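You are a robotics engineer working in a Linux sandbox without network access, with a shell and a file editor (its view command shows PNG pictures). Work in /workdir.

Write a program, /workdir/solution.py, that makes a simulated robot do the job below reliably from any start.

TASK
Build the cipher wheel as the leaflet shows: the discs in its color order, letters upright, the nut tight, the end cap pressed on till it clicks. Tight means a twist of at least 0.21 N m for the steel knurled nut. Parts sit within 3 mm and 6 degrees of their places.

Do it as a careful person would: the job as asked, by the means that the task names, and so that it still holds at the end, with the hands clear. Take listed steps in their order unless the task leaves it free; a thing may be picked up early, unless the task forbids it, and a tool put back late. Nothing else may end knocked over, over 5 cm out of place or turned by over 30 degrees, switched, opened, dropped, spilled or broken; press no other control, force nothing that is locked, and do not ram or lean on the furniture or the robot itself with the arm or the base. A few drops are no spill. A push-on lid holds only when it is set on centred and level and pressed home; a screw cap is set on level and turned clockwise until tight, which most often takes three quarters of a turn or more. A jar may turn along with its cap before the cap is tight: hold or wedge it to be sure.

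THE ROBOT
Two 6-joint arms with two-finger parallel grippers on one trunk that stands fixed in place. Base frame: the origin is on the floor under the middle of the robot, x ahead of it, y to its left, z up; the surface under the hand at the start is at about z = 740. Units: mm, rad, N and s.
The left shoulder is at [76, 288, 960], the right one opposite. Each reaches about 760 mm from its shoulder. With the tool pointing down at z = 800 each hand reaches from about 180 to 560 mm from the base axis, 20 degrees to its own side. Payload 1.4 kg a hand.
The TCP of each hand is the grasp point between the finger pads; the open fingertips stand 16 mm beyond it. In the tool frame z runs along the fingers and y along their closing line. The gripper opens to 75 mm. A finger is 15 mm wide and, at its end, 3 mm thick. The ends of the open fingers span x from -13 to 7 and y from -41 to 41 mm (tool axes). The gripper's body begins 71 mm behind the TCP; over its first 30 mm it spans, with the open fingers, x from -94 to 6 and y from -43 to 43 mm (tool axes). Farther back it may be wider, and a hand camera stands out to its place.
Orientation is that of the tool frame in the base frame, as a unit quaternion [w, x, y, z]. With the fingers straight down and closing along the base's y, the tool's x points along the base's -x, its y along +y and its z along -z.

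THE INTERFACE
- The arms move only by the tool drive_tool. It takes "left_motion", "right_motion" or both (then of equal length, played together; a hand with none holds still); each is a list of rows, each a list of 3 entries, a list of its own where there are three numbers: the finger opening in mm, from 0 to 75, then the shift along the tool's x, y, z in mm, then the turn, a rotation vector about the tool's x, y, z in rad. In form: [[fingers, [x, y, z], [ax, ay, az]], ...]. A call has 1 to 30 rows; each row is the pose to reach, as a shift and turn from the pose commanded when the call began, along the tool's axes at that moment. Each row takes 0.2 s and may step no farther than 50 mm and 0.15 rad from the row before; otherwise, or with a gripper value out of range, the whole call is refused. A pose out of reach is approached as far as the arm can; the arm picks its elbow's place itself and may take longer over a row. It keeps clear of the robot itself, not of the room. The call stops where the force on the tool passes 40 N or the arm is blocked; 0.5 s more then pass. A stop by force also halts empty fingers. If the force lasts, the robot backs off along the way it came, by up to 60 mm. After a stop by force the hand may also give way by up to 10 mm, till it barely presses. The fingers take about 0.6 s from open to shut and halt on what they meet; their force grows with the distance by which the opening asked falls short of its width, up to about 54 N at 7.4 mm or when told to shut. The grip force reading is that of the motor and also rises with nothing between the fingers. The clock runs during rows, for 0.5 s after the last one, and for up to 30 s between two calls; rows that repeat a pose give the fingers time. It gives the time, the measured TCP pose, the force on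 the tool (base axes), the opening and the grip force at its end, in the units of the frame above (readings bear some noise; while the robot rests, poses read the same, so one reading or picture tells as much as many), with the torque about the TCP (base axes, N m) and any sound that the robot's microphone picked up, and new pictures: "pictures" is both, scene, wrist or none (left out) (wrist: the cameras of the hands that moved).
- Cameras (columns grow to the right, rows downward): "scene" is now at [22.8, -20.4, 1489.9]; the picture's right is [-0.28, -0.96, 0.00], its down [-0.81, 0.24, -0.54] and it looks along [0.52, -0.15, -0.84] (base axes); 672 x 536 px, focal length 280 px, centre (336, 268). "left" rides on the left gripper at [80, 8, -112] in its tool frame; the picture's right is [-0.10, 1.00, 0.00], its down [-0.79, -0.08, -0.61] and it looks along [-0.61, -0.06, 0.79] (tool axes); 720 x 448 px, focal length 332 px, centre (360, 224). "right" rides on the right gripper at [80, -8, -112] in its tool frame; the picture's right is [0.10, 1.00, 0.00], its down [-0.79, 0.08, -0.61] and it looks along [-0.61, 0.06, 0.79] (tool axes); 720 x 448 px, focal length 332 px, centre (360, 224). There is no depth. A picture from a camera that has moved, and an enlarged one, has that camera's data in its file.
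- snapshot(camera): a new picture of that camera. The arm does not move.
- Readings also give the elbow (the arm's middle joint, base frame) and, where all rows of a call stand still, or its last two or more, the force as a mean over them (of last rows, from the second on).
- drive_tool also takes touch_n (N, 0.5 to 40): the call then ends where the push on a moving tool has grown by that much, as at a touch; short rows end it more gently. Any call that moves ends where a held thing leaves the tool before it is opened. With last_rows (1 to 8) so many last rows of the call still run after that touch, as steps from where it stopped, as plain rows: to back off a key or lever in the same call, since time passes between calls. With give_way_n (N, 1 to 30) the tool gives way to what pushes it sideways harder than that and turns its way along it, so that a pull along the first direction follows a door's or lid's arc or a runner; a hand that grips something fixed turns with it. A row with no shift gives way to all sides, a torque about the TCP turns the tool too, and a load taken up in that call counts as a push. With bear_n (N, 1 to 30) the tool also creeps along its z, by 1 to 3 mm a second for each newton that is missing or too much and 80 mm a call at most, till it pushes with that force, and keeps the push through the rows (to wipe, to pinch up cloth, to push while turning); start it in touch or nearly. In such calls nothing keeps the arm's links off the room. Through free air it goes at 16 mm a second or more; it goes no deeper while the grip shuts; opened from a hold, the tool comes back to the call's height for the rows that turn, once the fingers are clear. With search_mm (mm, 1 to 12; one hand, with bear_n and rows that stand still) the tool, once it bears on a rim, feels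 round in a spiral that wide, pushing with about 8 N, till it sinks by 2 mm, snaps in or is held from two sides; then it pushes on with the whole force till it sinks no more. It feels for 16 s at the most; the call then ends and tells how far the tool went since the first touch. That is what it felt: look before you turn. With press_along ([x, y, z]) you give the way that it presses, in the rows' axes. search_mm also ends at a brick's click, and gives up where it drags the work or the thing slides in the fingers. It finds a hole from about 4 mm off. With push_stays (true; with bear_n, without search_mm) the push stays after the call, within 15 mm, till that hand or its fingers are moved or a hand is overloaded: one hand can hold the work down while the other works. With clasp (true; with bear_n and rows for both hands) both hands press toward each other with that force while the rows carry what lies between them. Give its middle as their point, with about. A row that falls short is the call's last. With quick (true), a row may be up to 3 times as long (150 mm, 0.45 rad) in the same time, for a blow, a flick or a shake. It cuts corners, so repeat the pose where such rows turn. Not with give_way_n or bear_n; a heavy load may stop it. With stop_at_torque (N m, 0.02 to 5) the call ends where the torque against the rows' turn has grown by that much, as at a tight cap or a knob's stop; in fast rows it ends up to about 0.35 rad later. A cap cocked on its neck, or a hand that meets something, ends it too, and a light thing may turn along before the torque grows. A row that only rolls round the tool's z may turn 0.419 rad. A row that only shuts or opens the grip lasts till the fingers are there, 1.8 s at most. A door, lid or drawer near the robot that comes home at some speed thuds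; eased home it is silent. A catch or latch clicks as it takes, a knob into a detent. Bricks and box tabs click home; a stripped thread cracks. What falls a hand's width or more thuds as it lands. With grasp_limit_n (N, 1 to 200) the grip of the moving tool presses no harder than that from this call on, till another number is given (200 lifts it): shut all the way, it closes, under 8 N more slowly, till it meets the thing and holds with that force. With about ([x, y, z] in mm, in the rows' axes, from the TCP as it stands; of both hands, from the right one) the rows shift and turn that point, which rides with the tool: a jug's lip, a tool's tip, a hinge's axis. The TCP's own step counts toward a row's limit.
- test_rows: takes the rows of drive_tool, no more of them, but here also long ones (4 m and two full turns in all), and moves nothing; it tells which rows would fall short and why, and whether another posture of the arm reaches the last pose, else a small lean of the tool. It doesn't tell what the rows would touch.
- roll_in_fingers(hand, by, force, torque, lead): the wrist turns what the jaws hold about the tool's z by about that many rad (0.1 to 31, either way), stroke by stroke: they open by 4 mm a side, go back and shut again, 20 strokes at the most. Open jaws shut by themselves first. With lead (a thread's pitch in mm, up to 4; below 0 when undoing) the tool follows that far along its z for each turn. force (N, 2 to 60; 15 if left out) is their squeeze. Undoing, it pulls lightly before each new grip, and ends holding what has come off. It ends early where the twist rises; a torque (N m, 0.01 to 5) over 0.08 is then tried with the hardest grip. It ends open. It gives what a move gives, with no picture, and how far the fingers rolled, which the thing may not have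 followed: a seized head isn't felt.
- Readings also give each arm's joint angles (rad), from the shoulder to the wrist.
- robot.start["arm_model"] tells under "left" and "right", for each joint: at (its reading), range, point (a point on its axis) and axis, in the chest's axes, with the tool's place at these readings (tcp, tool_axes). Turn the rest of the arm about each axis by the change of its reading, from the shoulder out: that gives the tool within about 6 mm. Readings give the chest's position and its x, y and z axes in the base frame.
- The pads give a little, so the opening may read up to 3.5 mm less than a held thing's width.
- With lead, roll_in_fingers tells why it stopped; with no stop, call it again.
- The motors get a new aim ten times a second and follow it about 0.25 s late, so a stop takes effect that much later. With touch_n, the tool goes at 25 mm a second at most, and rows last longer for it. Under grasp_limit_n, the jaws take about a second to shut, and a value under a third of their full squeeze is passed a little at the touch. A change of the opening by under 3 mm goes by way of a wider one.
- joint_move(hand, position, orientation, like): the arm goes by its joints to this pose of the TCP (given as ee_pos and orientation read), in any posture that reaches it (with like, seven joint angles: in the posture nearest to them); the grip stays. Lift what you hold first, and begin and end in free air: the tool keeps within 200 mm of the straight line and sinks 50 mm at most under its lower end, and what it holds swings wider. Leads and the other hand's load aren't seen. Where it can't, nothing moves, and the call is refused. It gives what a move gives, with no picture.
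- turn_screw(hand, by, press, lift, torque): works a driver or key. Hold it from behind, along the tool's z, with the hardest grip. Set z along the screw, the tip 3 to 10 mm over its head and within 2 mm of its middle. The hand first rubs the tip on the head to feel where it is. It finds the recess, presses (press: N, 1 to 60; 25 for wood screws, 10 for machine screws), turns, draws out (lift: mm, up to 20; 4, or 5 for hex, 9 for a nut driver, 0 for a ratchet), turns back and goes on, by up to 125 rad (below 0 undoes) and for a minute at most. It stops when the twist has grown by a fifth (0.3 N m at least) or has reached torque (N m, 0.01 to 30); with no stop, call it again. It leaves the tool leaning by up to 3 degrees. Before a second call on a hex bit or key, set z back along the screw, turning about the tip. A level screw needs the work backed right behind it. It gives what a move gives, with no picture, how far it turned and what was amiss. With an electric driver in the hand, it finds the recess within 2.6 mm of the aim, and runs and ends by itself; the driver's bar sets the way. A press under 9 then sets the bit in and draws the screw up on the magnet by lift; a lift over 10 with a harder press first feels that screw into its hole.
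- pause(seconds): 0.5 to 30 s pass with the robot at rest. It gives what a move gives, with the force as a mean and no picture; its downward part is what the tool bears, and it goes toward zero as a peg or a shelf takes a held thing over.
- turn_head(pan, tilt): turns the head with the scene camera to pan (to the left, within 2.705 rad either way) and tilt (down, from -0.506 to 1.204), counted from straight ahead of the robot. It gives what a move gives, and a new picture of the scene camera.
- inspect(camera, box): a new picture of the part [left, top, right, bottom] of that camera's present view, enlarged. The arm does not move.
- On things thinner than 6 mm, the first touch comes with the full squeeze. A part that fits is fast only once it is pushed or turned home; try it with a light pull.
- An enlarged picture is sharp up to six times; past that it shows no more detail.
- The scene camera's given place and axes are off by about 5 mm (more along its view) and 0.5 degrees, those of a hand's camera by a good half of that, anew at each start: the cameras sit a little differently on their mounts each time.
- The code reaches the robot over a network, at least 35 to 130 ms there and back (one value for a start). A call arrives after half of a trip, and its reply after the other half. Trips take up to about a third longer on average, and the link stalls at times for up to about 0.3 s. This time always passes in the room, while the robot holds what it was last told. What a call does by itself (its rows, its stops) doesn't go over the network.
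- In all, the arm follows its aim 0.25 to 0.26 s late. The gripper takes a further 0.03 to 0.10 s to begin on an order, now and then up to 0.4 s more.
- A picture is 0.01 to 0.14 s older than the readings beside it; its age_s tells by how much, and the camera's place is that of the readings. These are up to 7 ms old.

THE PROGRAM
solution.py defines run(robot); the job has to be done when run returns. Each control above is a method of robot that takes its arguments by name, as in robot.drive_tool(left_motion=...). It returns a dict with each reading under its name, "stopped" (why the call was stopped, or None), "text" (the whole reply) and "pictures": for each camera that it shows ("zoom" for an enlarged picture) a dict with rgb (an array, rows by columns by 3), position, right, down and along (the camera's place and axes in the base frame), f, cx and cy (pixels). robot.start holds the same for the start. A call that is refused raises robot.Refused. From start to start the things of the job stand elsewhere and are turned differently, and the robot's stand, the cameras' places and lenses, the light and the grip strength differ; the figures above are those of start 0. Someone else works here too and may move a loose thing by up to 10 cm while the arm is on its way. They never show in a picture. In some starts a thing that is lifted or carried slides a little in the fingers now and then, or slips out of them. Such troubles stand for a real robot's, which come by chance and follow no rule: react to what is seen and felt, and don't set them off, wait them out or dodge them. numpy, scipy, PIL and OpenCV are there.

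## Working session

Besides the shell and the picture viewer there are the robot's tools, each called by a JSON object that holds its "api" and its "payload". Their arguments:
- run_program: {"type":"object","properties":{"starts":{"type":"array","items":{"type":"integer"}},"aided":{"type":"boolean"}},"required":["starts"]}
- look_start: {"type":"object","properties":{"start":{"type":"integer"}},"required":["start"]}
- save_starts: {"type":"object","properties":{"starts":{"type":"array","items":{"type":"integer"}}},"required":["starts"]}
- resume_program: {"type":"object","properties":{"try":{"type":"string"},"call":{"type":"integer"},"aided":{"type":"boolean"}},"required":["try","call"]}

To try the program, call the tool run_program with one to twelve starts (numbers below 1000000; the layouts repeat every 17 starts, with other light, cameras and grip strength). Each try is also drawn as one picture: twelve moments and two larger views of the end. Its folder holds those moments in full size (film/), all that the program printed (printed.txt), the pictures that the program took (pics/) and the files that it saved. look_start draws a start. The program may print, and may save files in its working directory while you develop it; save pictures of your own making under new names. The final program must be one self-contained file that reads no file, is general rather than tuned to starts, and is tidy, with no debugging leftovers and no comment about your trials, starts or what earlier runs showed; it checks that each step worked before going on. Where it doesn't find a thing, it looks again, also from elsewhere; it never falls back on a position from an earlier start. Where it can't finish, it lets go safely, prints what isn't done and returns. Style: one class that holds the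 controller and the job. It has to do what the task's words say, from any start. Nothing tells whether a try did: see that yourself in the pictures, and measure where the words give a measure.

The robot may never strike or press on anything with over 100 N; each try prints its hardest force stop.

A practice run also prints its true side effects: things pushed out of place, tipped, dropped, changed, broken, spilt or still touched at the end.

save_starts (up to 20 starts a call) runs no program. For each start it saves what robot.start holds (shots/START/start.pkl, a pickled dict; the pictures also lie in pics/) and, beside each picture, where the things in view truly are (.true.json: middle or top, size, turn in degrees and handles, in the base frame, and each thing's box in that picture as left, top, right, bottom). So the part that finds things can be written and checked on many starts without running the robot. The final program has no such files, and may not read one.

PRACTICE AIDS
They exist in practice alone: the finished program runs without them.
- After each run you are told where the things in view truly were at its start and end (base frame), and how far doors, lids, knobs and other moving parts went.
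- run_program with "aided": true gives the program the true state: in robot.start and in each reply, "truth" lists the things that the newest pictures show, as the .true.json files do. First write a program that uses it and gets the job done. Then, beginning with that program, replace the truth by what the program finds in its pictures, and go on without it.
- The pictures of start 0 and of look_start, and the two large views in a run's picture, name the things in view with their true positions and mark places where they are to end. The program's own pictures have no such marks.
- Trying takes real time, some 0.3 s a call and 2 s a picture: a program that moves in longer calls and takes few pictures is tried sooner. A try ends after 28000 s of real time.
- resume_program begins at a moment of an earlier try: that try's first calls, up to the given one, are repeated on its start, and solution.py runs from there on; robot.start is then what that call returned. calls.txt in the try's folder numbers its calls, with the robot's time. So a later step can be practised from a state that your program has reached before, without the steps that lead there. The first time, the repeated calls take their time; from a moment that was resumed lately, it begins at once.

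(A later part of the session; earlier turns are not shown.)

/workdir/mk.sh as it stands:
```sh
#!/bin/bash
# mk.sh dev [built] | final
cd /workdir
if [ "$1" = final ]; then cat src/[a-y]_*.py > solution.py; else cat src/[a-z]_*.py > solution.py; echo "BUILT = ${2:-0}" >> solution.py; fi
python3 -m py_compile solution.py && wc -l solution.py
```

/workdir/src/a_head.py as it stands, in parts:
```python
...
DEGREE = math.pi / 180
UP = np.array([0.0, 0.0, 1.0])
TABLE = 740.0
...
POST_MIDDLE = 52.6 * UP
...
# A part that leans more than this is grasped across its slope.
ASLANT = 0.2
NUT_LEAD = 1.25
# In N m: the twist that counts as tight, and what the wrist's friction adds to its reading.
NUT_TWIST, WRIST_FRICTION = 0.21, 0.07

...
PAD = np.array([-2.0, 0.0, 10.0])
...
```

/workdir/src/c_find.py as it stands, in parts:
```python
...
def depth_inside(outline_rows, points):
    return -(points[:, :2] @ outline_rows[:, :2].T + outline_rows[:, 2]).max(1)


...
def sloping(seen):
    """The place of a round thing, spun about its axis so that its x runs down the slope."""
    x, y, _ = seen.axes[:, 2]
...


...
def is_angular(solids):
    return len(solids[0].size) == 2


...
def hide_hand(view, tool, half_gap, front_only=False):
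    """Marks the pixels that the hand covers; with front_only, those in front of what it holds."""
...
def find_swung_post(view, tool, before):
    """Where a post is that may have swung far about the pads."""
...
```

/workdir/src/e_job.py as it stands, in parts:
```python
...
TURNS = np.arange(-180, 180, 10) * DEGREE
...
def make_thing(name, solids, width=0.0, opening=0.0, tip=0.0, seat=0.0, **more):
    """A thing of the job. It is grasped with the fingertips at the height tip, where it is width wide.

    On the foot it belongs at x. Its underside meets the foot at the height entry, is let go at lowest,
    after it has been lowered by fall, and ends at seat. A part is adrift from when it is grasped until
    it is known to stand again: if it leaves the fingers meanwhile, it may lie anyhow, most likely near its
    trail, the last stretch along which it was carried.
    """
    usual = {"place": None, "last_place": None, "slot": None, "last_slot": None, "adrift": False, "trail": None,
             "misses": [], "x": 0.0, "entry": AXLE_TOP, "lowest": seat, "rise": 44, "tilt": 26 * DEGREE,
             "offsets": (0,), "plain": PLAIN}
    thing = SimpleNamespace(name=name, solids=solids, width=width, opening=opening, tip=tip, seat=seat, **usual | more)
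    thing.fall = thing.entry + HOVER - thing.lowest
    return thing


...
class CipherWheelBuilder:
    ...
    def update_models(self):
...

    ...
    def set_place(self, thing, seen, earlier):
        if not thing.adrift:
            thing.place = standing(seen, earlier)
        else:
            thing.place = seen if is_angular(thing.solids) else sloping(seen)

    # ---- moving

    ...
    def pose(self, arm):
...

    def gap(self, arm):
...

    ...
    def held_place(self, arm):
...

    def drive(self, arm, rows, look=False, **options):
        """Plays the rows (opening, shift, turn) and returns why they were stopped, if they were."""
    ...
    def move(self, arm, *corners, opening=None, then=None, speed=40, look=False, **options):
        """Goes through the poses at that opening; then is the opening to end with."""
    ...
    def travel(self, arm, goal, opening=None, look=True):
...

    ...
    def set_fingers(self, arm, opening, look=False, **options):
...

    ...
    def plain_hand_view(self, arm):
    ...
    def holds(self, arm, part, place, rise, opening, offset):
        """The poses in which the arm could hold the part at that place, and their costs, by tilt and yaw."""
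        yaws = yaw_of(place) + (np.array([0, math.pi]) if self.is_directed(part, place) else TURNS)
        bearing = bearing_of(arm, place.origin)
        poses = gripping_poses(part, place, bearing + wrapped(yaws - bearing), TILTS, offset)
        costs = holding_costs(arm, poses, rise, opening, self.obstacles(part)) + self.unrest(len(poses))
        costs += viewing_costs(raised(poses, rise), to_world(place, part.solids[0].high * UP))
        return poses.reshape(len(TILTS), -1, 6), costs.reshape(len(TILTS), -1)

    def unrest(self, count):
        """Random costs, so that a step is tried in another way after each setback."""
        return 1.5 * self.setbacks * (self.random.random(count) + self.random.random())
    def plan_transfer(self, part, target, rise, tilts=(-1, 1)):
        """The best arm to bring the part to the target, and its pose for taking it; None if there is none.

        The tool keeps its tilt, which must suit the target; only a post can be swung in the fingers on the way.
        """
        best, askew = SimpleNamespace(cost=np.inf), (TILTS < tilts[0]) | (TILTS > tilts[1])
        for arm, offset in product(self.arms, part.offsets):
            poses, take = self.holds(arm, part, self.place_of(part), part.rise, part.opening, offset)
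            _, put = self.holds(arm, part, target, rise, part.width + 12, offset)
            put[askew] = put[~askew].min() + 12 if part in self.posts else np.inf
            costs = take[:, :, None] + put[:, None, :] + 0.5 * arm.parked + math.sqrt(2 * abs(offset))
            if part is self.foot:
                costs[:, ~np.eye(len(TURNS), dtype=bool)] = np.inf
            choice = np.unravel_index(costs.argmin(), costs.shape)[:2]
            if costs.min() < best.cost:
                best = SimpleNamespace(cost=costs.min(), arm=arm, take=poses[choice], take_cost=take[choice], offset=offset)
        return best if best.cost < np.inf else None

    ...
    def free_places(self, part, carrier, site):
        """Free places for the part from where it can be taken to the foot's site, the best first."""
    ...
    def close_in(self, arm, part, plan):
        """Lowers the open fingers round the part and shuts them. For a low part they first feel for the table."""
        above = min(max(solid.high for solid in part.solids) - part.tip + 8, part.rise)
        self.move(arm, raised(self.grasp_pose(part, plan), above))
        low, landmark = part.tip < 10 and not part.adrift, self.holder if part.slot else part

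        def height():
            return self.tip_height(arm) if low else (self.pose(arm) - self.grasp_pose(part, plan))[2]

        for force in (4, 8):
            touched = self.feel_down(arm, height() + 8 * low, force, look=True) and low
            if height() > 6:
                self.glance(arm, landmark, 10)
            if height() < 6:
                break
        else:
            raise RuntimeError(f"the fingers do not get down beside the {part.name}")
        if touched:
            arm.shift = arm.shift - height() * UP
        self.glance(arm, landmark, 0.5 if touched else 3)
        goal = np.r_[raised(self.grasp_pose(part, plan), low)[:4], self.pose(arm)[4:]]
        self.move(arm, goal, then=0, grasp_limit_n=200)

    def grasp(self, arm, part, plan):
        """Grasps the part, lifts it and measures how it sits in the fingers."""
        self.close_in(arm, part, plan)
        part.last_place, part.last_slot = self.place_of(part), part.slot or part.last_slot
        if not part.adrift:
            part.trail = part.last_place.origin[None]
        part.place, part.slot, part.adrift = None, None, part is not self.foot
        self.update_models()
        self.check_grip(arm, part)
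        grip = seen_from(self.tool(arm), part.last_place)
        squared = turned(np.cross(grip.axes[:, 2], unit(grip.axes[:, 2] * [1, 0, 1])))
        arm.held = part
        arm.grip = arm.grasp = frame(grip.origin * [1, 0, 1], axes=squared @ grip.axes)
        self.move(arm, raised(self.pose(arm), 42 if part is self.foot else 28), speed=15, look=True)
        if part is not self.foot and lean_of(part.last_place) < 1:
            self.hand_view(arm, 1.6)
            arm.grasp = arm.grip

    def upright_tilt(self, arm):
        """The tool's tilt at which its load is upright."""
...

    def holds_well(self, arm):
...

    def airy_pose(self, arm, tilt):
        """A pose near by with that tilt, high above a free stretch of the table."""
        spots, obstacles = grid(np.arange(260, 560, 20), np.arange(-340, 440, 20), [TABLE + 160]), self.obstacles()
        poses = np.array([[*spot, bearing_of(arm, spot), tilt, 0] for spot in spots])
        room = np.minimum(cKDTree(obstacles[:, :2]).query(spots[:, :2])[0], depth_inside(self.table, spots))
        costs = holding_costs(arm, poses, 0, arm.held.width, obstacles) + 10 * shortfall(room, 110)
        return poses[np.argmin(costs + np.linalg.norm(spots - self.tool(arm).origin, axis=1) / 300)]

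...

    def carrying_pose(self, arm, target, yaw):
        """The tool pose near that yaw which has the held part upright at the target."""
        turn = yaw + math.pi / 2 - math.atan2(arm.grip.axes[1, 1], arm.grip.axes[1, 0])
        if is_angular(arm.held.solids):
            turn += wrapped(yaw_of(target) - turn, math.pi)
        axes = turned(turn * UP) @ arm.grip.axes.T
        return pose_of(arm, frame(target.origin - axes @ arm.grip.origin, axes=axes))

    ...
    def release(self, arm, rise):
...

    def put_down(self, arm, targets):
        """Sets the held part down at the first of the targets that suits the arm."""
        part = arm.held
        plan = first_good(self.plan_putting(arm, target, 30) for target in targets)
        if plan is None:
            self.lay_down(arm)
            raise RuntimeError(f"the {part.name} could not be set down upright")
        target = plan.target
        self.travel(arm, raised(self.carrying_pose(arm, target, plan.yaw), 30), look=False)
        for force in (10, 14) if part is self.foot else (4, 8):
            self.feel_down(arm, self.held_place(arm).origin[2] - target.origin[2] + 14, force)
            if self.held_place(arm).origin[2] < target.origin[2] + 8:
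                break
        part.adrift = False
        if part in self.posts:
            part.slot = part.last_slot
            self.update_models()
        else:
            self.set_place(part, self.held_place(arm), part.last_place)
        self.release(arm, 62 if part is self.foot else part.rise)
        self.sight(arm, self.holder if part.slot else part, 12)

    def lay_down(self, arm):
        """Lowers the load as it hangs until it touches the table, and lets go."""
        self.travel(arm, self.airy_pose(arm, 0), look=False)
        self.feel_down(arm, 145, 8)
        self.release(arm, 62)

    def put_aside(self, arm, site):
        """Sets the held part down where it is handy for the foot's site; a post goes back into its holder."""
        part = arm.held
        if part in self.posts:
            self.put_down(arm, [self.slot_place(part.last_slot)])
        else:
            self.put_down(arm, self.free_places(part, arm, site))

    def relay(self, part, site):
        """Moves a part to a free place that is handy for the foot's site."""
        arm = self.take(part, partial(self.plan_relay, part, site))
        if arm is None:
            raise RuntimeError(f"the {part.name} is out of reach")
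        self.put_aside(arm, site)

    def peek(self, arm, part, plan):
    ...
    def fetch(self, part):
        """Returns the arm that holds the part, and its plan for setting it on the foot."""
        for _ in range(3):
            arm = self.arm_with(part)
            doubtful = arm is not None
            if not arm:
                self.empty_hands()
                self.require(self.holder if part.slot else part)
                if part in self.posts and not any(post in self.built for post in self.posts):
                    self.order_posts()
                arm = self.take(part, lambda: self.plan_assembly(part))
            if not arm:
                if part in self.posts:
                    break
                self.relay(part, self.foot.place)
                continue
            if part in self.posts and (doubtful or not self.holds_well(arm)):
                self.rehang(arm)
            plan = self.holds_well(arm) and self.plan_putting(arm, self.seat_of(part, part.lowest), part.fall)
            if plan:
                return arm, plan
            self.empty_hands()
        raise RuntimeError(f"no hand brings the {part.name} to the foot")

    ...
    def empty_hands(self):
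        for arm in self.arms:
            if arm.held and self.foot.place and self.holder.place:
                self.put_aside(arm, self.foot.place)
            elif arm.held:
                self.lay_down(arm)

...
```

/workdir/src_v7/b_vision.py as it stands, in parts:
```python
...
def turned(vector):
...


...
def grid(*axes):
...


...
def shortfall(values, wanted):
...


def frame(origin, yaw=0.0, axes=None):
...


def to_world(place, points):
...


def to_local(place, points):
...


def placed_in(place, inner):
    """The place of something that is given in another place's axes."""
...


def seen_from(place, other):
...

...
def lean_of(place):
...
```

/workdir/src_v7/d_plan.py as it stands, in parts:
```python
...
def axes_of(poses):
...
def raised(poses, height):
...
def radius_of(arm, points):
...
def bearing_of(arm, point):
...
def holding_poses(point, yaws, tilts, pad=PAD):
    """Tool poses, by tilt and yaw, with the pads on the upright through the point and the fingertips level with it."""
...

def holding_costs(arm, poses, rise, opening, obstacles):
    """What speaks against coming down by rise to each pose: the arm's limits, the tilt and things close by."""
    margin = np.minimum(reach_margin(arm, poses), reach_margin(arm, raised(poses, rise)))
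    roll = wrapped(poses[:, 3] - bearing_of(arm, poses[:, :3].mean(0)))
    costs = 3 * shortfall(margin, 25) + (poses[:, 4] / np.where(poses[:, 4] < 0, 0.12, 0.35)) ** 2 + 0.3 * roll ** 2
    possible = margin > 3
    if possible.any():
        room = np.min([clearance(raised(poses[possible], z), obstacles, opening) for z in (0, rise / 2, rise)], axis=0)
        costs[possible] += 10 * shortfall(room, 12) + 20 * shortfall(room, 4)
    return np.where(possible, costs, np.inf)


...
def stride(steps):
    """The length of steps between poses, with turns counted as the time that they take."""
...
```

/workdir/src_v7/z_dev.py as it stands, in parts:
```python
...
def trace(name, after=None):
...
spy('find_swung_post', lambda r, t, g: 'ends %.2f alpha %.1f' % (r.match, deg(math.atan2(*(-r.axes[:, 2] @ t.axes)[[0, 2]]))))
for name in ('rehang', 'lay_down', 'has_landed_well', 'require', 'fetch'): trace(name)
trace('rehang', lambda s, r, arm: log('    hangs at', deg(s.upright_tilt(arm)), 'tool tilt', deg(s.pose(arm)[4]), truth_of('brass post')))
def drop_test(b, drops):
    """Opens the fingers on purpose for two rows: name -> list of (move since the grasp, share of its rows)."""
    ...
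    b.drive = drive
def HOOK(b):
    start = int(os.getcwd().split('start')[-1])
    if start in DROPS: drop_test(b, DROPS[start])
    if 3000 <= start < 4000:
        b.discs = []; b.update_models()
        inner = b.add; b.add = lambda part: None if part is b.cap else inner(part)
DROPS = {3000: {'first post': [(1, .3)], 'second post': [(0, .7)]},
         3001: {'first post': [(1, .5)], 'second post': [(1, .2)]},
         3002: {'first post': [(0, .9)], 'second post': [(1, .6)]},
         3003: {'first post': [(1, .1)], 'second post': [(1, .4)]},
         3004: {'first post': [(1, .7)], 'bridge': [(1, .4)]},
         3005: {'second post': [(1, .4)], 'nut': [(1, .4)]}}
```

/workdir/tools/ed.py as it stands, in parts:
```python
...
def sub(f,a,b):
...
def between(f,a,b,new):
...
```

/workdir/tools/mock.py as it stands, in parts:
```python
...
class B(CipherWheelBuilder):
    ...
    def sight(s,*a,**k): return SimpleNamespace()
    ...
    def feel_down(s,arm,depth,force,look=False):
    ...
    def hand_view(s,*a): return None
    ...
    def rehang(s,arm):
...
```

```bash
cd /workdir; cat tools/ed.py; cat > /tmp/ed2.py <<'E'
exec(open('/workdir/tools/ed.py').read())
sub(A,'''ASLANT = 0.2
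''','''ASLANT = 0.2
# The tool's greatest tilt while a post in the fingers stands on the table.
STEEPEST = 62 * DEGREE
''')
sub(E,'''"misses": [], "x"''','''"misses": [], "balks": [], "x"''')
sub(E,'''    trail, the last stretch along which it was carried.
''','''    trail, the last stretch along which it was carried. Misses are places where it was looked for in vain,
    and balks are poses in which the fingers did not get down beside it.
''')
sub(E,'''        else:
            thing.place = seen if is_angular(thing.solids) else sloping(seen)
''','''            return
        if thing in self.posts and lean_of(seen) > 1.35:
            # A post's ends are alike. Of a lying one, the nearer end counts as its top and is grasped.
            arm = min(self.arms, key=lambda arm: radius_of(arm, seen.origin))
            if seen.axes[:, 2] @ turned(bearing_of(arm, to_world(seen, POST_MIDDLE)) * UP)[:, 0] > 0.1:
                seen = frame(to_world(seen, 2 * POST_MIDDLE), axes=seen.axes * [1, -1, -1])
        thing.place = seen if is_angular(thing.solids) else sloping(seen)
''')
sub(E,'''to_world(place, part.solids[0].high * UP))
        return poses.reshape''','''to_world(place, part.solids[0].high * UP))
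        costs += sum(15 * (stride(poses - balk) < 130) for balk in part.balks)
        x, _, z = (-place.axes[:, 2] @ axes_of(poses)).T
        costs += (np.maximum(abs(np.arctan2(x, z)) - STEEPEST + 0.1, 0) / 0.1) ** 2
        return poses.reshape''')
sub(E,'only a post can be swung in the fingers on the way','only a post can be swivelled in the fingers on the way')
sub(E,'''        else:
            raise RuntimeError(f"the fingers do not get down''','''        else:
            part.balks.append(plan.take)
            raise RuntimeError(f"the fingers do not get down''')
sub(E,'''        part.place, part.slot, part.adrift = None, None, part is not self.foot
''','''        part.place, part.slot, part.adrift, part.balks = None, None, part is not self.foot, []
''')
between(E,'    def airy_pose(','    def carrying_pose(','''    def airy_poses(self, arm, height, tilts):
        """Tool poses, one for each tilt, that have the pads at that height above a free spot of the table."""
        spots, obstacles = grid(np.arange(260, 560, 30), np.arange(-340, 440, 30), [TABLE + height]), self.obstacles()
        room = np.minimum(cKDTree(obstacles[:, :2]).query(spots[:, :2])[0], depth_inside(self.table, spots))
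        drawbacks = 10 * shortfall(room, 110) + np.linalg.norm(spots - self.tool(arm).origin, axis=1) / 300
        drawbacks += np.maximum(abs(radius_of(arm, spots) - 370) - 90, 0) / 10
        plans = []
        for k in np.argsort(drawbacks)[:16]:
            poses = holding_poses(spots[k], bearing_of(arm, spots[k]) + TURNS, tilts)
            poses[:, :3] = spots[k] - axes_of(poses) @ PAD
            costs = holding_costs(arm, poses, 25, arm.held.width, obstacles, tilt_counts=False)
            costs = costs.reshape(len(tilts), -1).max(0) + drawbacks[k]
            plans.append(SimpleNamespace(cost=costs.min(), poses=poses[costs.argmin()::len(TURNS)]))
        best = min(plans, key=lambda plan: plan.cost)
        if best.cost == np.inf:
            raise RuntimeError(f"there is no room to handle the {arm.held.name}")
        return best.poses

    def swivel(self, arm):
        """Stands the held post on the table and, with a light grip, turns the tool about the pads to a handy tilt."""
        tilts = np.linspace(np.clip(self.upright_tilt(arm), -STEEPEST, STEEPEST), 15 * DEGREE, 5)
        poses = self.airy_poses(arm, np.linalg.norm(arm.grip.origin - PAD), tilts)
        self.travel(arm, raised(poses[0], 25), look=False)
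        self.feel_down(arm, 45, 4)
        end, offset = self.held_place(arm).origin, self.pose(arm) - poses[0]
        self.drive(arm, [(0, np.zeros(3), np.zeros(3))] * 3, grasp_limit_n=1)
        try:
            self.move(arm, *[raised(poses[k] + offset, -1.5 * k) for k in range(1, len(poses))], speed=20)
        finally:
            self.set_fingers(arm, 0, grasp_limit_n=200)
        x, _, z = to_local(self.tool(arm), end) - PAD
        swing = turned([0, math.atan2(x, z) - self.upright_tilt(arm), 0])
        arm.grip = frame(PAD + [x, 0, z], axes=swing @ arm.grip.axes)
        self.move(arm, raised(self.pose(arm), 25), speed=15)

    def right_post(self, arm):
        """Measures in free air how the held post sits in the fingers, and swivels it if it is askew."""
        for _ in range(3):
            if not self.holds_well(arm):
                self.swivel(arm)
            self.travel(arm, self.airy_poses(arm, 155, [25 * DEGREE])[0])
            view, tool = self.plain_hand_view(arm)
            hide_hand(view, tool, self.gap(arm) / 2, front_only=True)
            arm.grasp = seen_from(tool, find_swung_post(view, tool, placed_in(tool, arm.grip)))
            self.hand_view(arm, 1.6)
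            arm.grasp = arm.grip
            if self.holds_well(arm):
                return

''')
sub(E,'self.rehang(arm)','self.right_post(arm)')
sub(E,'self.travel(arm, self.airy_pose(arm, 0), look=False)','self.travel(arm, self.airy_poses(arm, 150, [0.0])[0], look=False)')
sub(E,'''        if part in self.posts:
            part.slot = part.last_slot
            self.update_models()
        else:
            self.set_place(part, self.held_place(arm), part.last_place)
        self.release(arm, 62 if part is self.foot else part.rise)
        self.sight(arm, self.holder if part.slot else part, 12)
''','''        self.set_place(part, self.held_place(arm), part.last_place)
        self.release(arm, 62 if part is self.foot else part.rise)
        self.sight(arm, part, 12)
''')
between(E,'    def put_aside(','    def relay(','')
sub(E,'        self.put_aside(arm, site)\n','        self.put_down(arm, self.free_places(part, arm, site))\n')
sub(E,'''            if arm.held and self.foot.place and self.holder.place:
                self.put_aside(arm, self.foot.place)
''','''            if arm.held and arm.held not in self.posts and self.foot.place:
                self.put_down(arm, self.free_places(arm.held, arm, self.foot.place))
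''')
sub(D,'''def holding_costs(arm, poses, rise, opening, obstacles):''','''def holding_costs(arm, poses, rise, opening, obstacles, tilt_counts=True):''')
sub(D,'''    costs = 3 * shortfall(margin, 25) + (poses[:, 4] / np.where(poses[:, 4] < 0, 0.12, 0.35)) ** 2 + 0.3 * roll ** 2
''','''    costs = 3 * shortfall(margin, 25) + 0.3 * roll ** 2
    costs += tilt_counts * (poses[:, 4] / np.where(poses[:, 4] < 0, 0.12, 0.35)) ** 2
''')
sub(Z,"('rehang', 'lay_down'","('right_post', 'swivel', 'lay_down'")
sub(Z,"trace('rehang', lambda","for name in ('swivel', 'right_post'): trace(name, lambda")
E
python3 /tmp/ed2.py; ./mk.sh dev; grep -n "airy_pose\b\|put_aside\|rehang" src/*.py tools/mock.py
```

```text
A,B,C,D,E,Z=['/workdir/src/'+f for f in ('a_head.py','b_vision.py','c_find.py','d_plan.py','e_job.py','z_dev.py')]
def sub(f,a,b):
    s=open(f).read(); assert s.count(a)==1,(f,s.count(a),a); open(f,'w').write(s.replace(a,b))
def between(f,a,b,new):
    s=open(f).read(); i=s.index(a); j=s.index(b,i+1); open(f,'w').write(s[:i]+new+s[j:])
1970 solution.py
tools/mock.py:64:    def rehang(s,arm):
tools/mock.py:65:        s.out.append('rehang');s.travel(arm,s.airy_pose(arm,50*DEGREE));sw=turned([0,20*DEGREE-s.upright_tilt(arm),0]);arm.grip=arm.grasp=frame(PAD+sw@(arm.grip.origin-PAD),axes=sw@arm.grip.axes)
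```

```bash
cd /workdir; cat tools/mock.py | cut -c1-260
```

```text
"""Kinematic dry run of the planner on the true layouts."""
exec(open('/workdir/tools/dbg.py').read())
np.set_printoptions(precision=0)
def layout(i):
    out=[];on=False
    for l in open('/workdir/view/layouts.txt'):
        if l.startswith('=='): on=int(l.split()[1])==i;continue
        if on:
            name=l[:l.index('[')].strip();p=l.replace('[','|').replace(']','|').split('|')
            out.append((name,np.array(eval(p[1])),np.array(eval(p[3])),float(p[4].split()[0])))
    return out
class Rob:
    Refused=KeyError
    def __init__(s,i):
        d=[d for d in sorted(glob.glob('/workdir/runs/018_*')+glob.glob('/workdir/runs/02[12]_*')) if int(d.split('start')[-1])%17==i][-1];s.files=[f for f in sorted(glob.glob(d+'/pics/*.png')) if '/000' not in f];s.start=dict(load(d)[0][2],pictures={});s.el=n
    def pic(s):
        f=s.files.pop(0);j=json.load(open(f[:-3]+'json'));j['rgb']=cv2.imread(f)[...,::-1].copy();return dict(s.s,pictures={f.split('_')[-1][:-4]:j})
    def turn_head(s,**k): return dict(s.pic(),left_elbow=s.el['left_elbow'],right_elbow=s.el['right_elbow'])
    inspect=turn_head
    def drive_tool(s,pictures,about=(0,0,0),**kw):
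        h='left' if 'left_motion' in kw else 'right';rows=kw[h+'_motion'];assert len(rows)<=30
        p=np.array(s.s[h+'_ee_pos']);R=qm(s.s[h+'_orientation']);arm=[a for a in s.b.arms if a.name==h][0]
        last=(p,R);P=[]
        for g,d,w in rows:
            R2=R@turned(w);p2=p+R@(np.array(d)+about)-R2@about
            roll=abs(np.array(w)[:2]).max()<1e-9
            assert np.linalg.norm(p2-last[0])<=50 and Rotation.from_matrix(last[1].T@R2).magnitude()<=(.419 if roll else .15),(p2-last[0],w)
            last=(p2,R2);P.append(pose_of(arm,frame(p2+arm.shift,axes=arm.lean@R2)))
        P=np.array(P);m=reach_margin(arm,P).min()
        c=clearance(P,s.b.obstacles(),arm.held.width if arm.held else max(g,arm.opening),arm.held.solids if arm.held else (),arm.grip).min() if s.routing else 99
        if m<0 or c<(8 if 'post' not in s.step else 3):
            O=s.b.obstacles();args=(arm.held.width if arm.held else max(g,arm.opening),arm.held.solids if arm.held else (),arm.grip)
            k=clearance(P,O,*args).argmin();O=O[np.linalg.norm(O-P[k,:3],axis=1)<260];o=O[np.argmin([clearance(P[k:k+1],q[None],*args)[0] for q in O])]
            s.notes.append('%s m%.0f c%.0f row %d/%d at %s obs %s'%(s.step,m,c,k,len(P),P[k]*[1,1,1,57,57,57],o))
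        q=Rotation.from_matrix(R2).as_quat();s.t+=len(rows)*.2+.5;s.calls+=1;s.pics+=pictures!='none'
        s.s=dict(s.s);s.s.update({h+'_ee_pos':list(p2),h+'_orientation':[q[3],*q[:3]],h+'_finger_gap':max(g,s.width if g==0 else 0),'stopped':None,'heard':'snap','left_moment':[0,0,.4],'right_moment':[0,0,.4]})
        if 'stop_at_torque' in kw and s.b.nut_height<114.2: s.s['stopped']='torque'
        return s.s
class B(CipherWheelBuilder):
    def survey(s):
        if s.table is None: super().survey()
        for a in s.arms: s.park(a)
    def sight(s,*a,**k): return SimpleNamespace()
    def measure_errors(s,arm):
        s.travel(arm,s.viewpoint(arm,s.foot.place.origin),75);return np.eye(3),np.zeros(3)
    def go_round(s,*a):
        s.robot.routing=True;super().go_round(*a);s.robot.routing=False
    def grasp(s,arm,part,pl): s.robot.width=part.width;super().grasp(arm,part,pl)
    def feel_down(s,arm,depth,force,look=False):
        if arm.held:
            o=s.held_place(arm).origin;floor=arm.held.seat if s.foot.place and np.linalg.norm((o-s.foot.place.origin)[:2])<45 else 0
            room=o[2]-TABLE-floor
        else: room=s.tip_height(arm)
        super().feel_down(arm,min(depth,room),force,look);return room<depth
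    def add(s,part): s.robot.step=part.name;super().add(part)
    def take(s,part,pl):
        last=[]
        def p2(): last.append(pl());return last[-1]
        a=super().take(part,p2);r=last[-1]
        if r: s.out.append('%s:%s%d/%.0f'%(part.name[:3],r.arm.name[0].upper(),round(r.take[4]/DEGREE),r.cost))
        return a
    def hand_view(s,*a): return None
    def glance(s,*a): pass
    def rehang(s,arm):
        s.out.append('rehang');s.travel(arm,s.airy_pose(arm,50*DEGREE));sw=turned([0,20*DEGREE-s.upright_tilt(arm),0]);arm.grip=arm.grasp=frame(PAD+sw@(arm.grip.origin-PAD),axes=sw@arm.grip.axes)
    def plan_site(s):
        r=super().plan_site();s.out.append('site %s->%s'%(s.foot.place.origin[:2],r[0].origin[:2]));return r
    def plan_strokes(s):
        s.robot.step='turn';r=super().plan_strokes();s.out.append('turn %s%d %d'%(r.arm.name[0],round(r.tilt/DEGREE),np.degrees(r.first-r.last)));return r
def showing(*a): return 1
def shown_colour(*a): return 1
for i in map(int,sys.argv[1:] if __name__=='__main__' else []):
    r=Rob(i);b=B(r);r.b=b;b.out=[];r.notes=[];r.step='ready';r.routing=False;t=time.time()
    b.build()
    print(i,'sim %.0f calls %d pics %d cpu %.0f'%(r.t,r.calls,r.pics,time.time()-t),' '.join(b.out),r.notes,flush=True)
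```

```bash
cd /workdir; python3 - <<'E'
s=open('tools/mock.py').read()
i=s.index('    def rehang'); j=s.index('    def plan_site')
s=s[:i]+"    def right_post(s,arm):\n        s.out.append('swivel');s.swivel(arm);arm.grasp=arm.grip;s.out.append('u%.0f'%np.degrees(s.upright_tilt(arm)))\n"+s[j:]
open('tools/mock.py','w').write(s)
E
grep -n "s.start=" tools/mock.py | cut -c250-700; timeout 500 python3 tools/mock.py 12 2>&1 | tail -5 | cut -c1-600
```

```text
res={});s.el=next(r for n,nm,r,k in load(d) if nm=='turn_head');s.s={k:v for k,v in s.start.items() if k!='pictures'};s.s['pictures']={};s.t=0;s.worst=(99,99);s.width=0;s.calls=0;s.pics=0
The cipher wheel is built.
12 sim 417 calls 195 pics 92 cpu 77 site [420.  18.]->[420.  18.] blu:L10/1 yel:L10/1 red:L-10/7 whi:L-20/23 whi:L10/1 pur:L10/2 ora:L10/3 tea:L10/3 fir:R15/4 sec:L40/18 swivel u15 bri:L10/3 nut:L-5/3 turn l5 200 end:L-5/3 []
```

```bash
cd /workdir; python3 - <<'E'
exec(open('/workdir/tools/ed.py').read())
s=open(Z).read(); s=s[:s.index('def HOOK(b):')]+'''def HOOK(b):
    start = int(os.getcwd().split('start')[-1])
    if start in DROPS: drop_test(b, DROPS[start])
    if 3000 <= start < 4000:
        b.discs = []; b.update_models()
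        inner = b.add; b.add = lambda part: inner(part) if part in b.posts else None
        b.tighten = lambda: None
DROPS = {3000: {'first post': [(1, .3)], 'second post': [(0, .7)]},
         3001: {'first post': [(1, .5)], 'second post': [(1, .2)]},
         3003: {'first post': [(1, .1)], 'second post': [(1, .4)]},
         3004: {'first post': [(1, .7)]},
         3005: {'second post': [(1, .4)]},
         3006: {'first post': [(1, .4)]}}
'''
open(Z,'w').write(s)
E
./mk.sh dev
```

```text
1971 solution.py
```

{"api": "run_program", "payload": {"starts": [3000,3001,3003,3004,3005,3006], "aided": true}}

```text
start 3000: the program ran to its end; ended at 281 s after 98 calls; force stops 0; side effects: none; picture: runs/030_start3000/film.png
truly, at the start (base frame, mm): green iron foot middle [567.0, -45.0, 810.0], turned -52.0 degrees; blue cipher disc middle [373.0, -86.0, 746.0], turned 165.0 degrees; yellow cipher disc middle [587.0, 189.0, 746.0], turned 124.0 degrees; red cipher disc middle [410.0, -182.0, 746.0], turned 79.0 degrees; white cipher disc middle [412.0, -260.0, 746.0], turned -95.0 degrees; purple cipher disc middle [612.0, 75.0, 746.0], turned 151.0 degrees; orange cipher disc middle [493.0, -217.0, 746.0], turned 103.0 degrees; teal cipher disc middle [424.0, 87.0, 746.0], turned -13.0 degrees; brass post middle [606.0, -164.0, 799.0], turned 71.0 degrees; brass post middle [590.0, -209.0, 799.0], turned 71.0 degrees; maple bridge middle [453.0, -83.0, 745.0], turned -101.0 degrees; steel knurled nut middle [518.0, 60.0, 747.0], turned -94.0 degrees; white end cap middle [441.0, 145.0, 750.0], turned -76.0 degrees; red stamp handle middle [410.0, 420.0, 768.0], turned -90.0 degrees; letter block middle [425.0, 550.0, 756.0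], turned -90.0 degrees; letter frame middle [474.0, 420.0, 765.0], turned -90.0 degrees
truly, at the end (base frame, mm): green iron foot middle [456.0, -18.0, 810.0], turned -50.0 degrees; blue cipher disc middle [373.0, -86.0, 746.0], turned 165.0 degrees; yellow cipher disc middle [587.0, 189.0, 746.0], turned 124.0 degrees; red cipher disc middle [410.0, -182.0, 746.0], turned 79.0 degrees; white cipher disc middle [412.0, -260.0, 746.0], turned -95.0 degrees; purple cipher disc middle [612.0, 75.0, 746.0], turned 151.0 degrees; orange cipher disc middle [487.0, -241.0, 746.0], turned 94.0 degrees; teal cipher disc middle [424.0, 87.0, 746.0], turned -13.0 degrees; brass post middle [430.0, 12.0, 800.0], turned 100.0 degrees; brass post middle [482.0, -49.0, 800.0], turned -175.0 degrees; maple bridge middle [473.0, -117.0, 745.0], turned 145.0 degrees; steel knurled nut middle [518.0, 60.0, 747.0], turned -94.0 degrees; white end cap middle [441.0, 145.0, 750.0], turned -76.0 degrees; red stamp handle middle [410.0, 420.0, 768.0], turned -90.0 degrees; letter block middle [425.0, 550.0, 756.0], turned -90.0 degrees; cipher leaflet middle [481.0, -538.0, 873.0], turned -89.0 degrees
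truly, parts that move: hole punch lever turns from 0 (shut) to 27 (open) degrees: -0 at the start, -0 to -0 on the way, -0 at the end; crayon case lid turns from 0 (shut) to 115 (open) degrees: -0 at the start, -0 to -0 on the way, -0 at the end
Trying to put on the first post: the first post has slipped out of the fingers.
Trying to put on the second post: the second post has slipped out of the fingers.
The cipher wheel is built.

start 3001: the program ran to its end; ended at 874 s after 291 calls; force stops 0; side effects: none; picture: runs/030_start3001/film.png
truly, at the start (base frame, mm): green iron foot middle [477.0, 2.0, 810.0], turned 7.0 degrees; blue cipher disc middle [272.0, -180.0, 746.0], turned -93.0 degrees; yellow cipher disc middle [518.0, 212.0, 746.0], turned 65.0 degrees; red cipher disc middle [301.0, 163.0, 746.0], turned -120.0 degrees; white cipher disc middle [344.0, -171.0, 746.0], turned -86.0 degrees; purple cipher disc middle [519.0, 104.0, 746.0], turned -124.0 degrees; orange cipher disc middle [337.0, -84.0, 746.0], turned -169.0 degrees; teal cipher disc middle [374.0, 249.0, 746.0], turned 89.0 degrees; brass post middle [427.0, -119.0, 799.0], turned 80.0 degrees; brass post middle [419.0, -166.0, 799.0], turned 80.0 degrees; maple bridge middle [434.0, 147.0, 745.0], turned -98.0 degrees; steel knurled nut middle [264.0, 266.0, 747.0], turned 167.0 degrees; white end cap middle [493.0, 325.0, 750.0], turned 76.0 degrees; post holder middle [423.0, -143.0, 748.0], turned -100.0 degrees; brass thumb nut middle [375.0, 344.0, 747.0], turned 90.0 degrees; brass thumb nut middle [355.0, 398.0, 747.0], turned 90.0 degrees
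truly, at the end (base frame, mm): green iron foot middle [409.0, -7.0, 810.0], turned 11.0 degrees; blue cipher disc middle [272.0, -180.0, 746.0], turned -93.0 degrees; yellow cipher disc middle [518.0, 212.0, 746.0], turned 65.0 degrees; red cipher disc middle [301.0, 163.0, 746.0], turned -120.0 degrees; white cipher disc middle [344.0, -171.0, 746.0], turned -86.0 degrees; purple cipher disc middle [519.0, 104.0, 746.0], turned -124.0 degrees; orange cipher disc middle [337.0, -84.0, 746.0], turned -169.0 degrees; teal cipher disc middle [374.0, 249.0, 746.0], turned 89.0 degrees; brass post middle [448.0, 0.0, 800.0], turned -49.0 degrees; brass post middle [387.0, -19.0, 764.0], turned -88.0 degrees; maple bridge middle [434.0, 147.0, 745.0], turned -98.0 degrees; steel knurled nut middle [264.0, 266.0, 747.0], turned 167.0 degrees; white end cap middle [493.0, 325.0, 750.0], turned 76.0 degrees; red stamp handle middle [310.0, 520.0, 768.0], turned -90.0 degrees; cipher leaflet middle [396.0, -439.0, 873.0], turned -90.0 degrees; brass thumb nut middle [355.0, 398.0, 747.0], turned 90.0 degrees
truly, parts that move: crayon case lid turns from 0 (shut) to 115 (open) degrees: -0 at the start, -0 to -0 on the way, -0 at the end; hole punch lever turns from 0 (shut) to 27 (open) degrees: -0 at the start, -0 to -0 on the way, -0 at the end
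Trying to set the foot within reach: the foot has been moved.
Trying to put on the first post: the first post has slipped out of the fingers.
Trying to put on the first post: the first post has turned in the fingers.
Trying to put on the second post: the second post has slipped out of the fingers.
Trying to put on the second post: the second post has turned in the fingers.
Trying to put on the second post: the second post is not seen in its place.
Trying to put on the second post: the fingers have not closed on the second post.
The cipher wheel is built.

start 3003: the program ran to its end; ended at 854 s after 203 calls; force stops 2, the hardest at 45 N; side effects: none; picture: runs/030_start3003/film.png
truly, at the start (base frame, mm): green iron foot middle [391.0, -45.0, 810.0], turned -93.0 degrees; blue cipher disc middle [275.0, -270.0, 746.0], turned -146.0 degrees; yellow cipher disc middle [246.0, 156.0, 746.0], turned 6.0 degrees; red cipher disc middle [343.0, 103.0, 746.0], turned 110.0 degrees; white cipher disc middle [345.0, -164.0, 746.0], turned 97.0 degrees; purple cipher disc middle [365.0, 178.0, 746.0], turned -87.0 degrees; orange cipher disc middle [256.0, -170.0, 746.0], turned -168.0 degrees; teal cipher disc middle [455.0, 134.0, 746.0], turned 59.0 degrees; brass post middle [408.0, -199.0, 799.0], turned 88.0 degrees; brass post middle [407.0, -247.0, 799.0], turned 88.0 degrees; maple bridge middle [285.0, 0.0, 745.0], turned -87.0 degrees; steel knurled nut middle [228.0, 31.0, 747.0], turned 42.0 degrees; white end cap middle [422.0, -138.0, 750.0], turned -82.0 degrees; post holder middle [408.0, -223.0, 748.0], turned -92.0 degrees; brass thumb nut middle [325.0, 244.0, 747.0], turned 90.0 degrees; hole punch lever middle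 [552.0, -350.0, 795.0], turned to -0.0 degrees (shut 0.0, open 27.0)
truly, at the end (base frame, mm): green iron foot middle [391.0, -45.0, 810.0], turned -93.0 degrees; blue cipher disc middle [275.0, -270.0, 746.0], turned -146.0 degrees; yellow cipher disc middle [246.0, 156.0, 746.0], turned 6.0 degrees; red cipher disc middle [343.0, 103.0, 746.0], turned 110.0 degrees; white cipher disc middle [345.0, -164.0, 746.0], turned 97.0 degrees; purple cipher disc middle [365.0, 178.0, 746.0], turned -87.0 degrees; orange cipher disc middle [256.0, -170.0, 746.0], turned -168.0 degrees; teal cipher disc middle [455.0, 134.0, 746.0], turned 59.0 degrees; brass post middle [631.0, -83.0, 747.0], turned -2.0 degrees; brass post middle [392.0, -5.0, 800.0], turned 177.0 degrees; maple bridge middle [285.0, 0.0, 745.0], turned -87.0 degrees; steel knurled nut middle [228.0, 31.0, 747.0], turned 42.0 degrees; white end cap middle [305.0, -126.0, 750.0], turned -10.0 degrees; cipher leaflet middle [319.0, -536.0, 873.0], turned -88.0 degrees; red stamp handle middle [260.0, 420.0, 768.0], turned -90.0 degrees; letter block middle [275.0, 550.0, 756.0], turned -90.0 degrees
truly, parts that move: hole punch lever turns from 0 (shut) to 27 (open) degrees: -0 at the start, -0 to -0 on the way, -0 at the end; crayon case lid turns from 0 (shut) to 115 (open) degrees: -0 at the start, -0 to -0 on the way, -0 at the end
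Trying to put on the first post: the first post has slipped out of the fingers.
Trying to put on the first post: the right arm was stopped on its way (stopped in row 2 (right hand): the force on the tool passed its limit at 45 N (the readings are from after the stop); the commanded pose is now the measured one).
Trying to put on the first post: the fingers have not closed on the first post.
Trying to put on the first post: the right arm was stopped on its way (stopped in row 2 (right hand): the force on the tool passed its limit at 44 N (the readings are from after the stop); the commanded pose is now the measured one).
Trying to put on the first post: the first post has slipped out of the fingers.
Trying to put on the second post: the second post has slipped out of the fingers.
Trying to put on the second post: the second post is not to be seen.
Trying to put on the second post: the second post is not to be seen.
Trying to put on the second post: no hand brings the second post to the foot.
Trying to put on the second post: no hand brings the second post to the foot.
Trying to put on the second post: no hand brings the second post to the foot.
Trying to put on the second post: no hand brings the second post to the foot.
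Not done: put on the second post; put on the bridge; put on the nut; tighten the nut; press on the end cap.

start 3004: the program ran to its end; ended at 344 s after 116 calls; force stops 0; side effects: none; picture: runs/030_start3004/film.png
truly, at the start (base frame, mm): green iron foot middle [414.0, 14.0, 810.0], turned -16.0 degrees; blue cipher disc middle [257.0, -117.0, 746.0], turned 67.0 degrees; yellow cipher disc middle [377.0, 323.0, 746.0], turned -19.0 degrees; red cipher disc middle [215.0, 298.0, 746.0], turned -163.0 degrees; white cipher disc middle [188.0, 73.0, 746.0], turned 162.0 degrees; purple cipher disc middle [408.0, 128.0, 746.0], turned -118.0 degrees; orange cipher disc middle [284.0, 131.0, 746.0], turned 18.0 degrees; teal cipher disc middle [288.0, 236.0, 746.0], turned 99.0 degrees; brass post middle [398.0, -118.0, 799.0], turned 80.0 degrees; brass post middle [390.0, -165.0, 799.0], turned 80.0 degrees; maple bridge middle [294.0, 2.0, 745.0], turned 102.0 degrees; steel knurled nut middle [217.0, 137.0, 747.0], turned 92.0 degrees; white end cap middle [224.0, 232.0, 750.0], turned -16.0 degrees; brass thumb nut middle [275.0, 344.0, 747.0], turned 90.0 degrees; letter block middle [330.0, 390.0, 756.0], turned -87.0 degrees; post holder middle [394.0, -141.0, 748.0], turned -100.0 degrees
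truly, at the end (base frame, mm): green iron foot middle [414.0, 15.0, 810.0], turned -16.0 degrees; blue cipher disc middle [257.0, -117.0, 746.0], turned 67.0 degrees; yellow cipher disc middle [377.0, 323.0, 746.0], turned -19.0 degrees; red cipher disc middle [215.0, 298.0, 746.0], turned -163.0 degrees; white cipher disc middle [188.0, 73.0, 746.0], turned 162.0 degrees; purple cipher disc middle [408.0, 128.0, 746.0], turned -118.0 degrees; orange cipher disc middle [284.0, 131.0, 746.0], turned 18.0 degrees; teal cipher disc middle [288.0, 236.0, 746.0], turned 99.0 degrees; brass post middle [452.0, 4.0, 800.0], turned 63.0 degrees; brass post middle [375.0, 26.0, 800.0], turned 131.0 degrees; maple bridge middle [294.0, 2.0, 745.0], turned 102.0 degrees; steel knurled nut middle [217.0, 137.0, 747.0], turned 92.0 degrees; white end cap middle [224.0, 232.0, 750.0], turned -16.0 degrees; red stamp handle middle [210.0, 520.0, 768.0], turned -90.0 degrees; cipher leaflet middle [341.0, -421.0, 873.0], turned -88.0 degrees; brass thumb nut middle [255.0, 398.0, 747.0], turned 90.0 degrees
truly, parts that move: crayon case lid turns from 0 (shut) to 115 (open) degrees: -0 at the start, -0 to -0 on the way, -0 at the end; hole punch lever turns from 0 (shut) to 27 (open) degrees: -0 at the start, -0 to -0 on the way, -0 at the end
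Trying to put on the first post: the first post has slipped out of the fingers.
The cipher wheel is built.

start 3005: the program ran to its end; ended at 330 s after 115 calls; force stops 0; side effects: none; picture: runs/030_start3005/film.png
truly, at the start (base frame, mm): green iron foot middle [567.0, 57.0, 810.0], turned 1.0 degrees; blue cipher disc middle [423.0, 12.0, 746.0], turned -15.0 degrees; yellow cipher disc middle [433.0, 87.0, 746.0], turned -10.0 degrees; red cipher disc middle [428.0, 191.0, 746.0], turned -159.0 degrees; white cipher disc middle [460.0, -72.0, 746.0], turned -157.0 degrees; purple cipher disc middle [555.0, 191.0, 746.0], turned -111.0 degrees; orange cipher disc middle [366.0, -67.0, 746.0], turned -32.0 degrees; teal cipher disc middle [399.0, 279.0, 746.0], turned -8.0 degrees; brass post middle [553.0, -29.0, 799.0], turned 72.0 degrees; brass post middle [538.0, -75.0, 799.0], turned 72.0 degrees; maple bridge middle [337.0, 39.0, 745.0], turned 108.0 degrees; steel knurled nut middle [348.0, 144.0, 747.0], turned -34.0 degrees; white end cap middle [307.0, -145.0, 750.0], turned -66.0 degrees; brass thumb nut middle [425.0, 344.0, 747.0], turned 90.0 degrees; cipher leaflet middle [426.0, -402.0, 873.0], turned -97.0 degrees; brass thumb nut middle [405.0, 398.0, 747.0], turned 90.0 degrees
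truly, at the end (base frame, mm): green iron foot middle [342.0, 131.0, 810.0], turned 1.0 degrees; blue cipher disc middle [423.0, 12.0, 746.0], turned -15.0 degrees; yellow cipher disc middle [433.0, 87.0, 746.0], turned -10.0 degrees; red cipher disc middle [428.0, 191.0, 746.0], turned -159.0 degrees; white cipher disc middle [460.0, -72.0, 746.0], turned -157.0 degrees; purple cipher disc middle [555.0, 191.0, 746.0], turned -111.0 degrees; orange cipher disc middle [366.0, -67.0, 746.0], turned -32.0 degrees; teal cipher disc middle [399.0, 279.0, 746.0], turned -8.0 degrees; brass post middle [302.0, 131.0, 800.0], turned 148.0 degrees; brass post middle [382.0, 132.0, 800.0], turned 143.0 degrees; maple bridge middle [516.0, 296.0, 745.0], turned 180.0 degrees; steel knurled nut middle [348.0, 227.0, 747.0], turned -70.0 degrees; white end cap middle [307.0, -145.0, 750.0], turned -66.0 degrees; cipher leaflet middle [426.0, -402.0, 873.0], turned -97.0 degrees; red stamp handle middle [360.0, 520.0, 768.0], turned -90.0 degrees; brass thumb nut middle [405.0, 398.0, 747.0], turned 90.0 degrees
truly, parts that move: crayon case lid turns from 0 (shut) to 115 (open) degrees: -0 at the start, -0 to -0 on the way, -0 at the end; hole punch lever turns from 0 (shut) to 27 (open) degrees: -0 at the start, -0 to -0 on the way, -0 at the end
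Trying to put on the second post: the second post has slipped out of the fingers.
The cipher wheel is built.

start 3006: the program ran to its end; ended at 447 s after 163 calls; force stops 0; side effects: none; picture: runs/030_start3006/film.png
truly, at the start (base frame, mm): green iron foot middle [615.0, -14.0, 810.0], turned -20.0 degrees; blue cipher disc middle [452.0, -265.0, 746.0], turned 60.0 degrees; yellow cipher disc middle [557.0, 143.0, 746.0], turned -105.0 degrees; red cipher disc middle [398.0, 165.0, 746.0], turned -170.0 degrees; white cipher disc middle [547.0, -123.0, 746.0], turned 149.0 degrees; purple cipher disc middle [458.0, 83.0, 746.0], turned -85.0 degrees; orange cipher disc middle [459.0, -184.0, 746.0], turned -89.0 degrees; teal cipher disc middle [500.0, 14.0, 746.0], turned 2.0 degrees; brass post middle [582.0, -223.0, 799.0], turned 76.0 degrees; brass post middle [571.0, -270.0, 799.0], turned 76.0 degrees; maple bridge middle [375.0, 2.0, 745.0], turned -107.0 degrees; steel knurled nut middle [604.0, 211.0, 747.0], turned 60.0 degrees; white end cap middle [435.0, -126.0, 750.0], turned 11.0 degrees; red stamp handle middle [410.0, 420.0, 768.0], turned -90.0 degrees; letter block middle [425.0, 550.0, 756.0], turned -90.0 degrees; letter frame middle [474.0, 420.0, 765.0], turned -90.0 degrees
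truly, at the end (base frame, mm): green iron foot middle [442.0, -85.0, 810.0], turned -21.0 degrees; blue cipher disc middle [452.0, -265.0, 746.0], turned 60.0 degrees; yellow cipher disc middle [557.0, 143.0, 746.0], turned -105.0 degrees; red cipher disc middle [398.0, 165.0, 746.0], turned -170.0 degrees; white cipher disc middle [547.0, -123.0, 746.0], turned 149.0 degrees; purple cipher disc middle [458.0, 83.0, 746.0], turned -85.0 degrees; orange cipher disc middle [430.0, -217.0, 746.0], turned -72.0 degrees; teal cipher disc middle [498.0, 16.0, 746.0], turned 3.0 degrees; brass post middle [480.0, -100.0, 800.0], turned 159.0 degrees; brass post middle [405.0, -71.0, 800.0], turned 83.0 degrees; maple bridge middle [375.0, 2.0, 745.0], turned -107.0 degrees; steel knurled nut middle [604.0, 211.0, 747.0], turned 60.0 degrees; white end cap middle [396.0, -159.0, 750.0], turned 24.0 degrees; red stamp handle middle [410.0, 420.0, 768.0], turned -90.0 degrees; letter block middle [425.0, 550.0, 756.0], turned -90.0 degrees; letter frame middle [474.0, 420.0, 765.0], turned -90.0 degrees
truly, parts that move: crayon case lid turns from 0 (shut) to 115 (open) degrees: -0 at the start, -0 to -0 on the way, -0 at the end; hole punch lever turns from 0 (shut) to 27 (open) degrees: -0 at the start, -0 to -0 on the way, -0 at the end
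Trying to put on the first post: the first post has slipped out of the fingers.
Trying to put on the first post: the foot is not where it was seen.
The cipher wheel is built.
```

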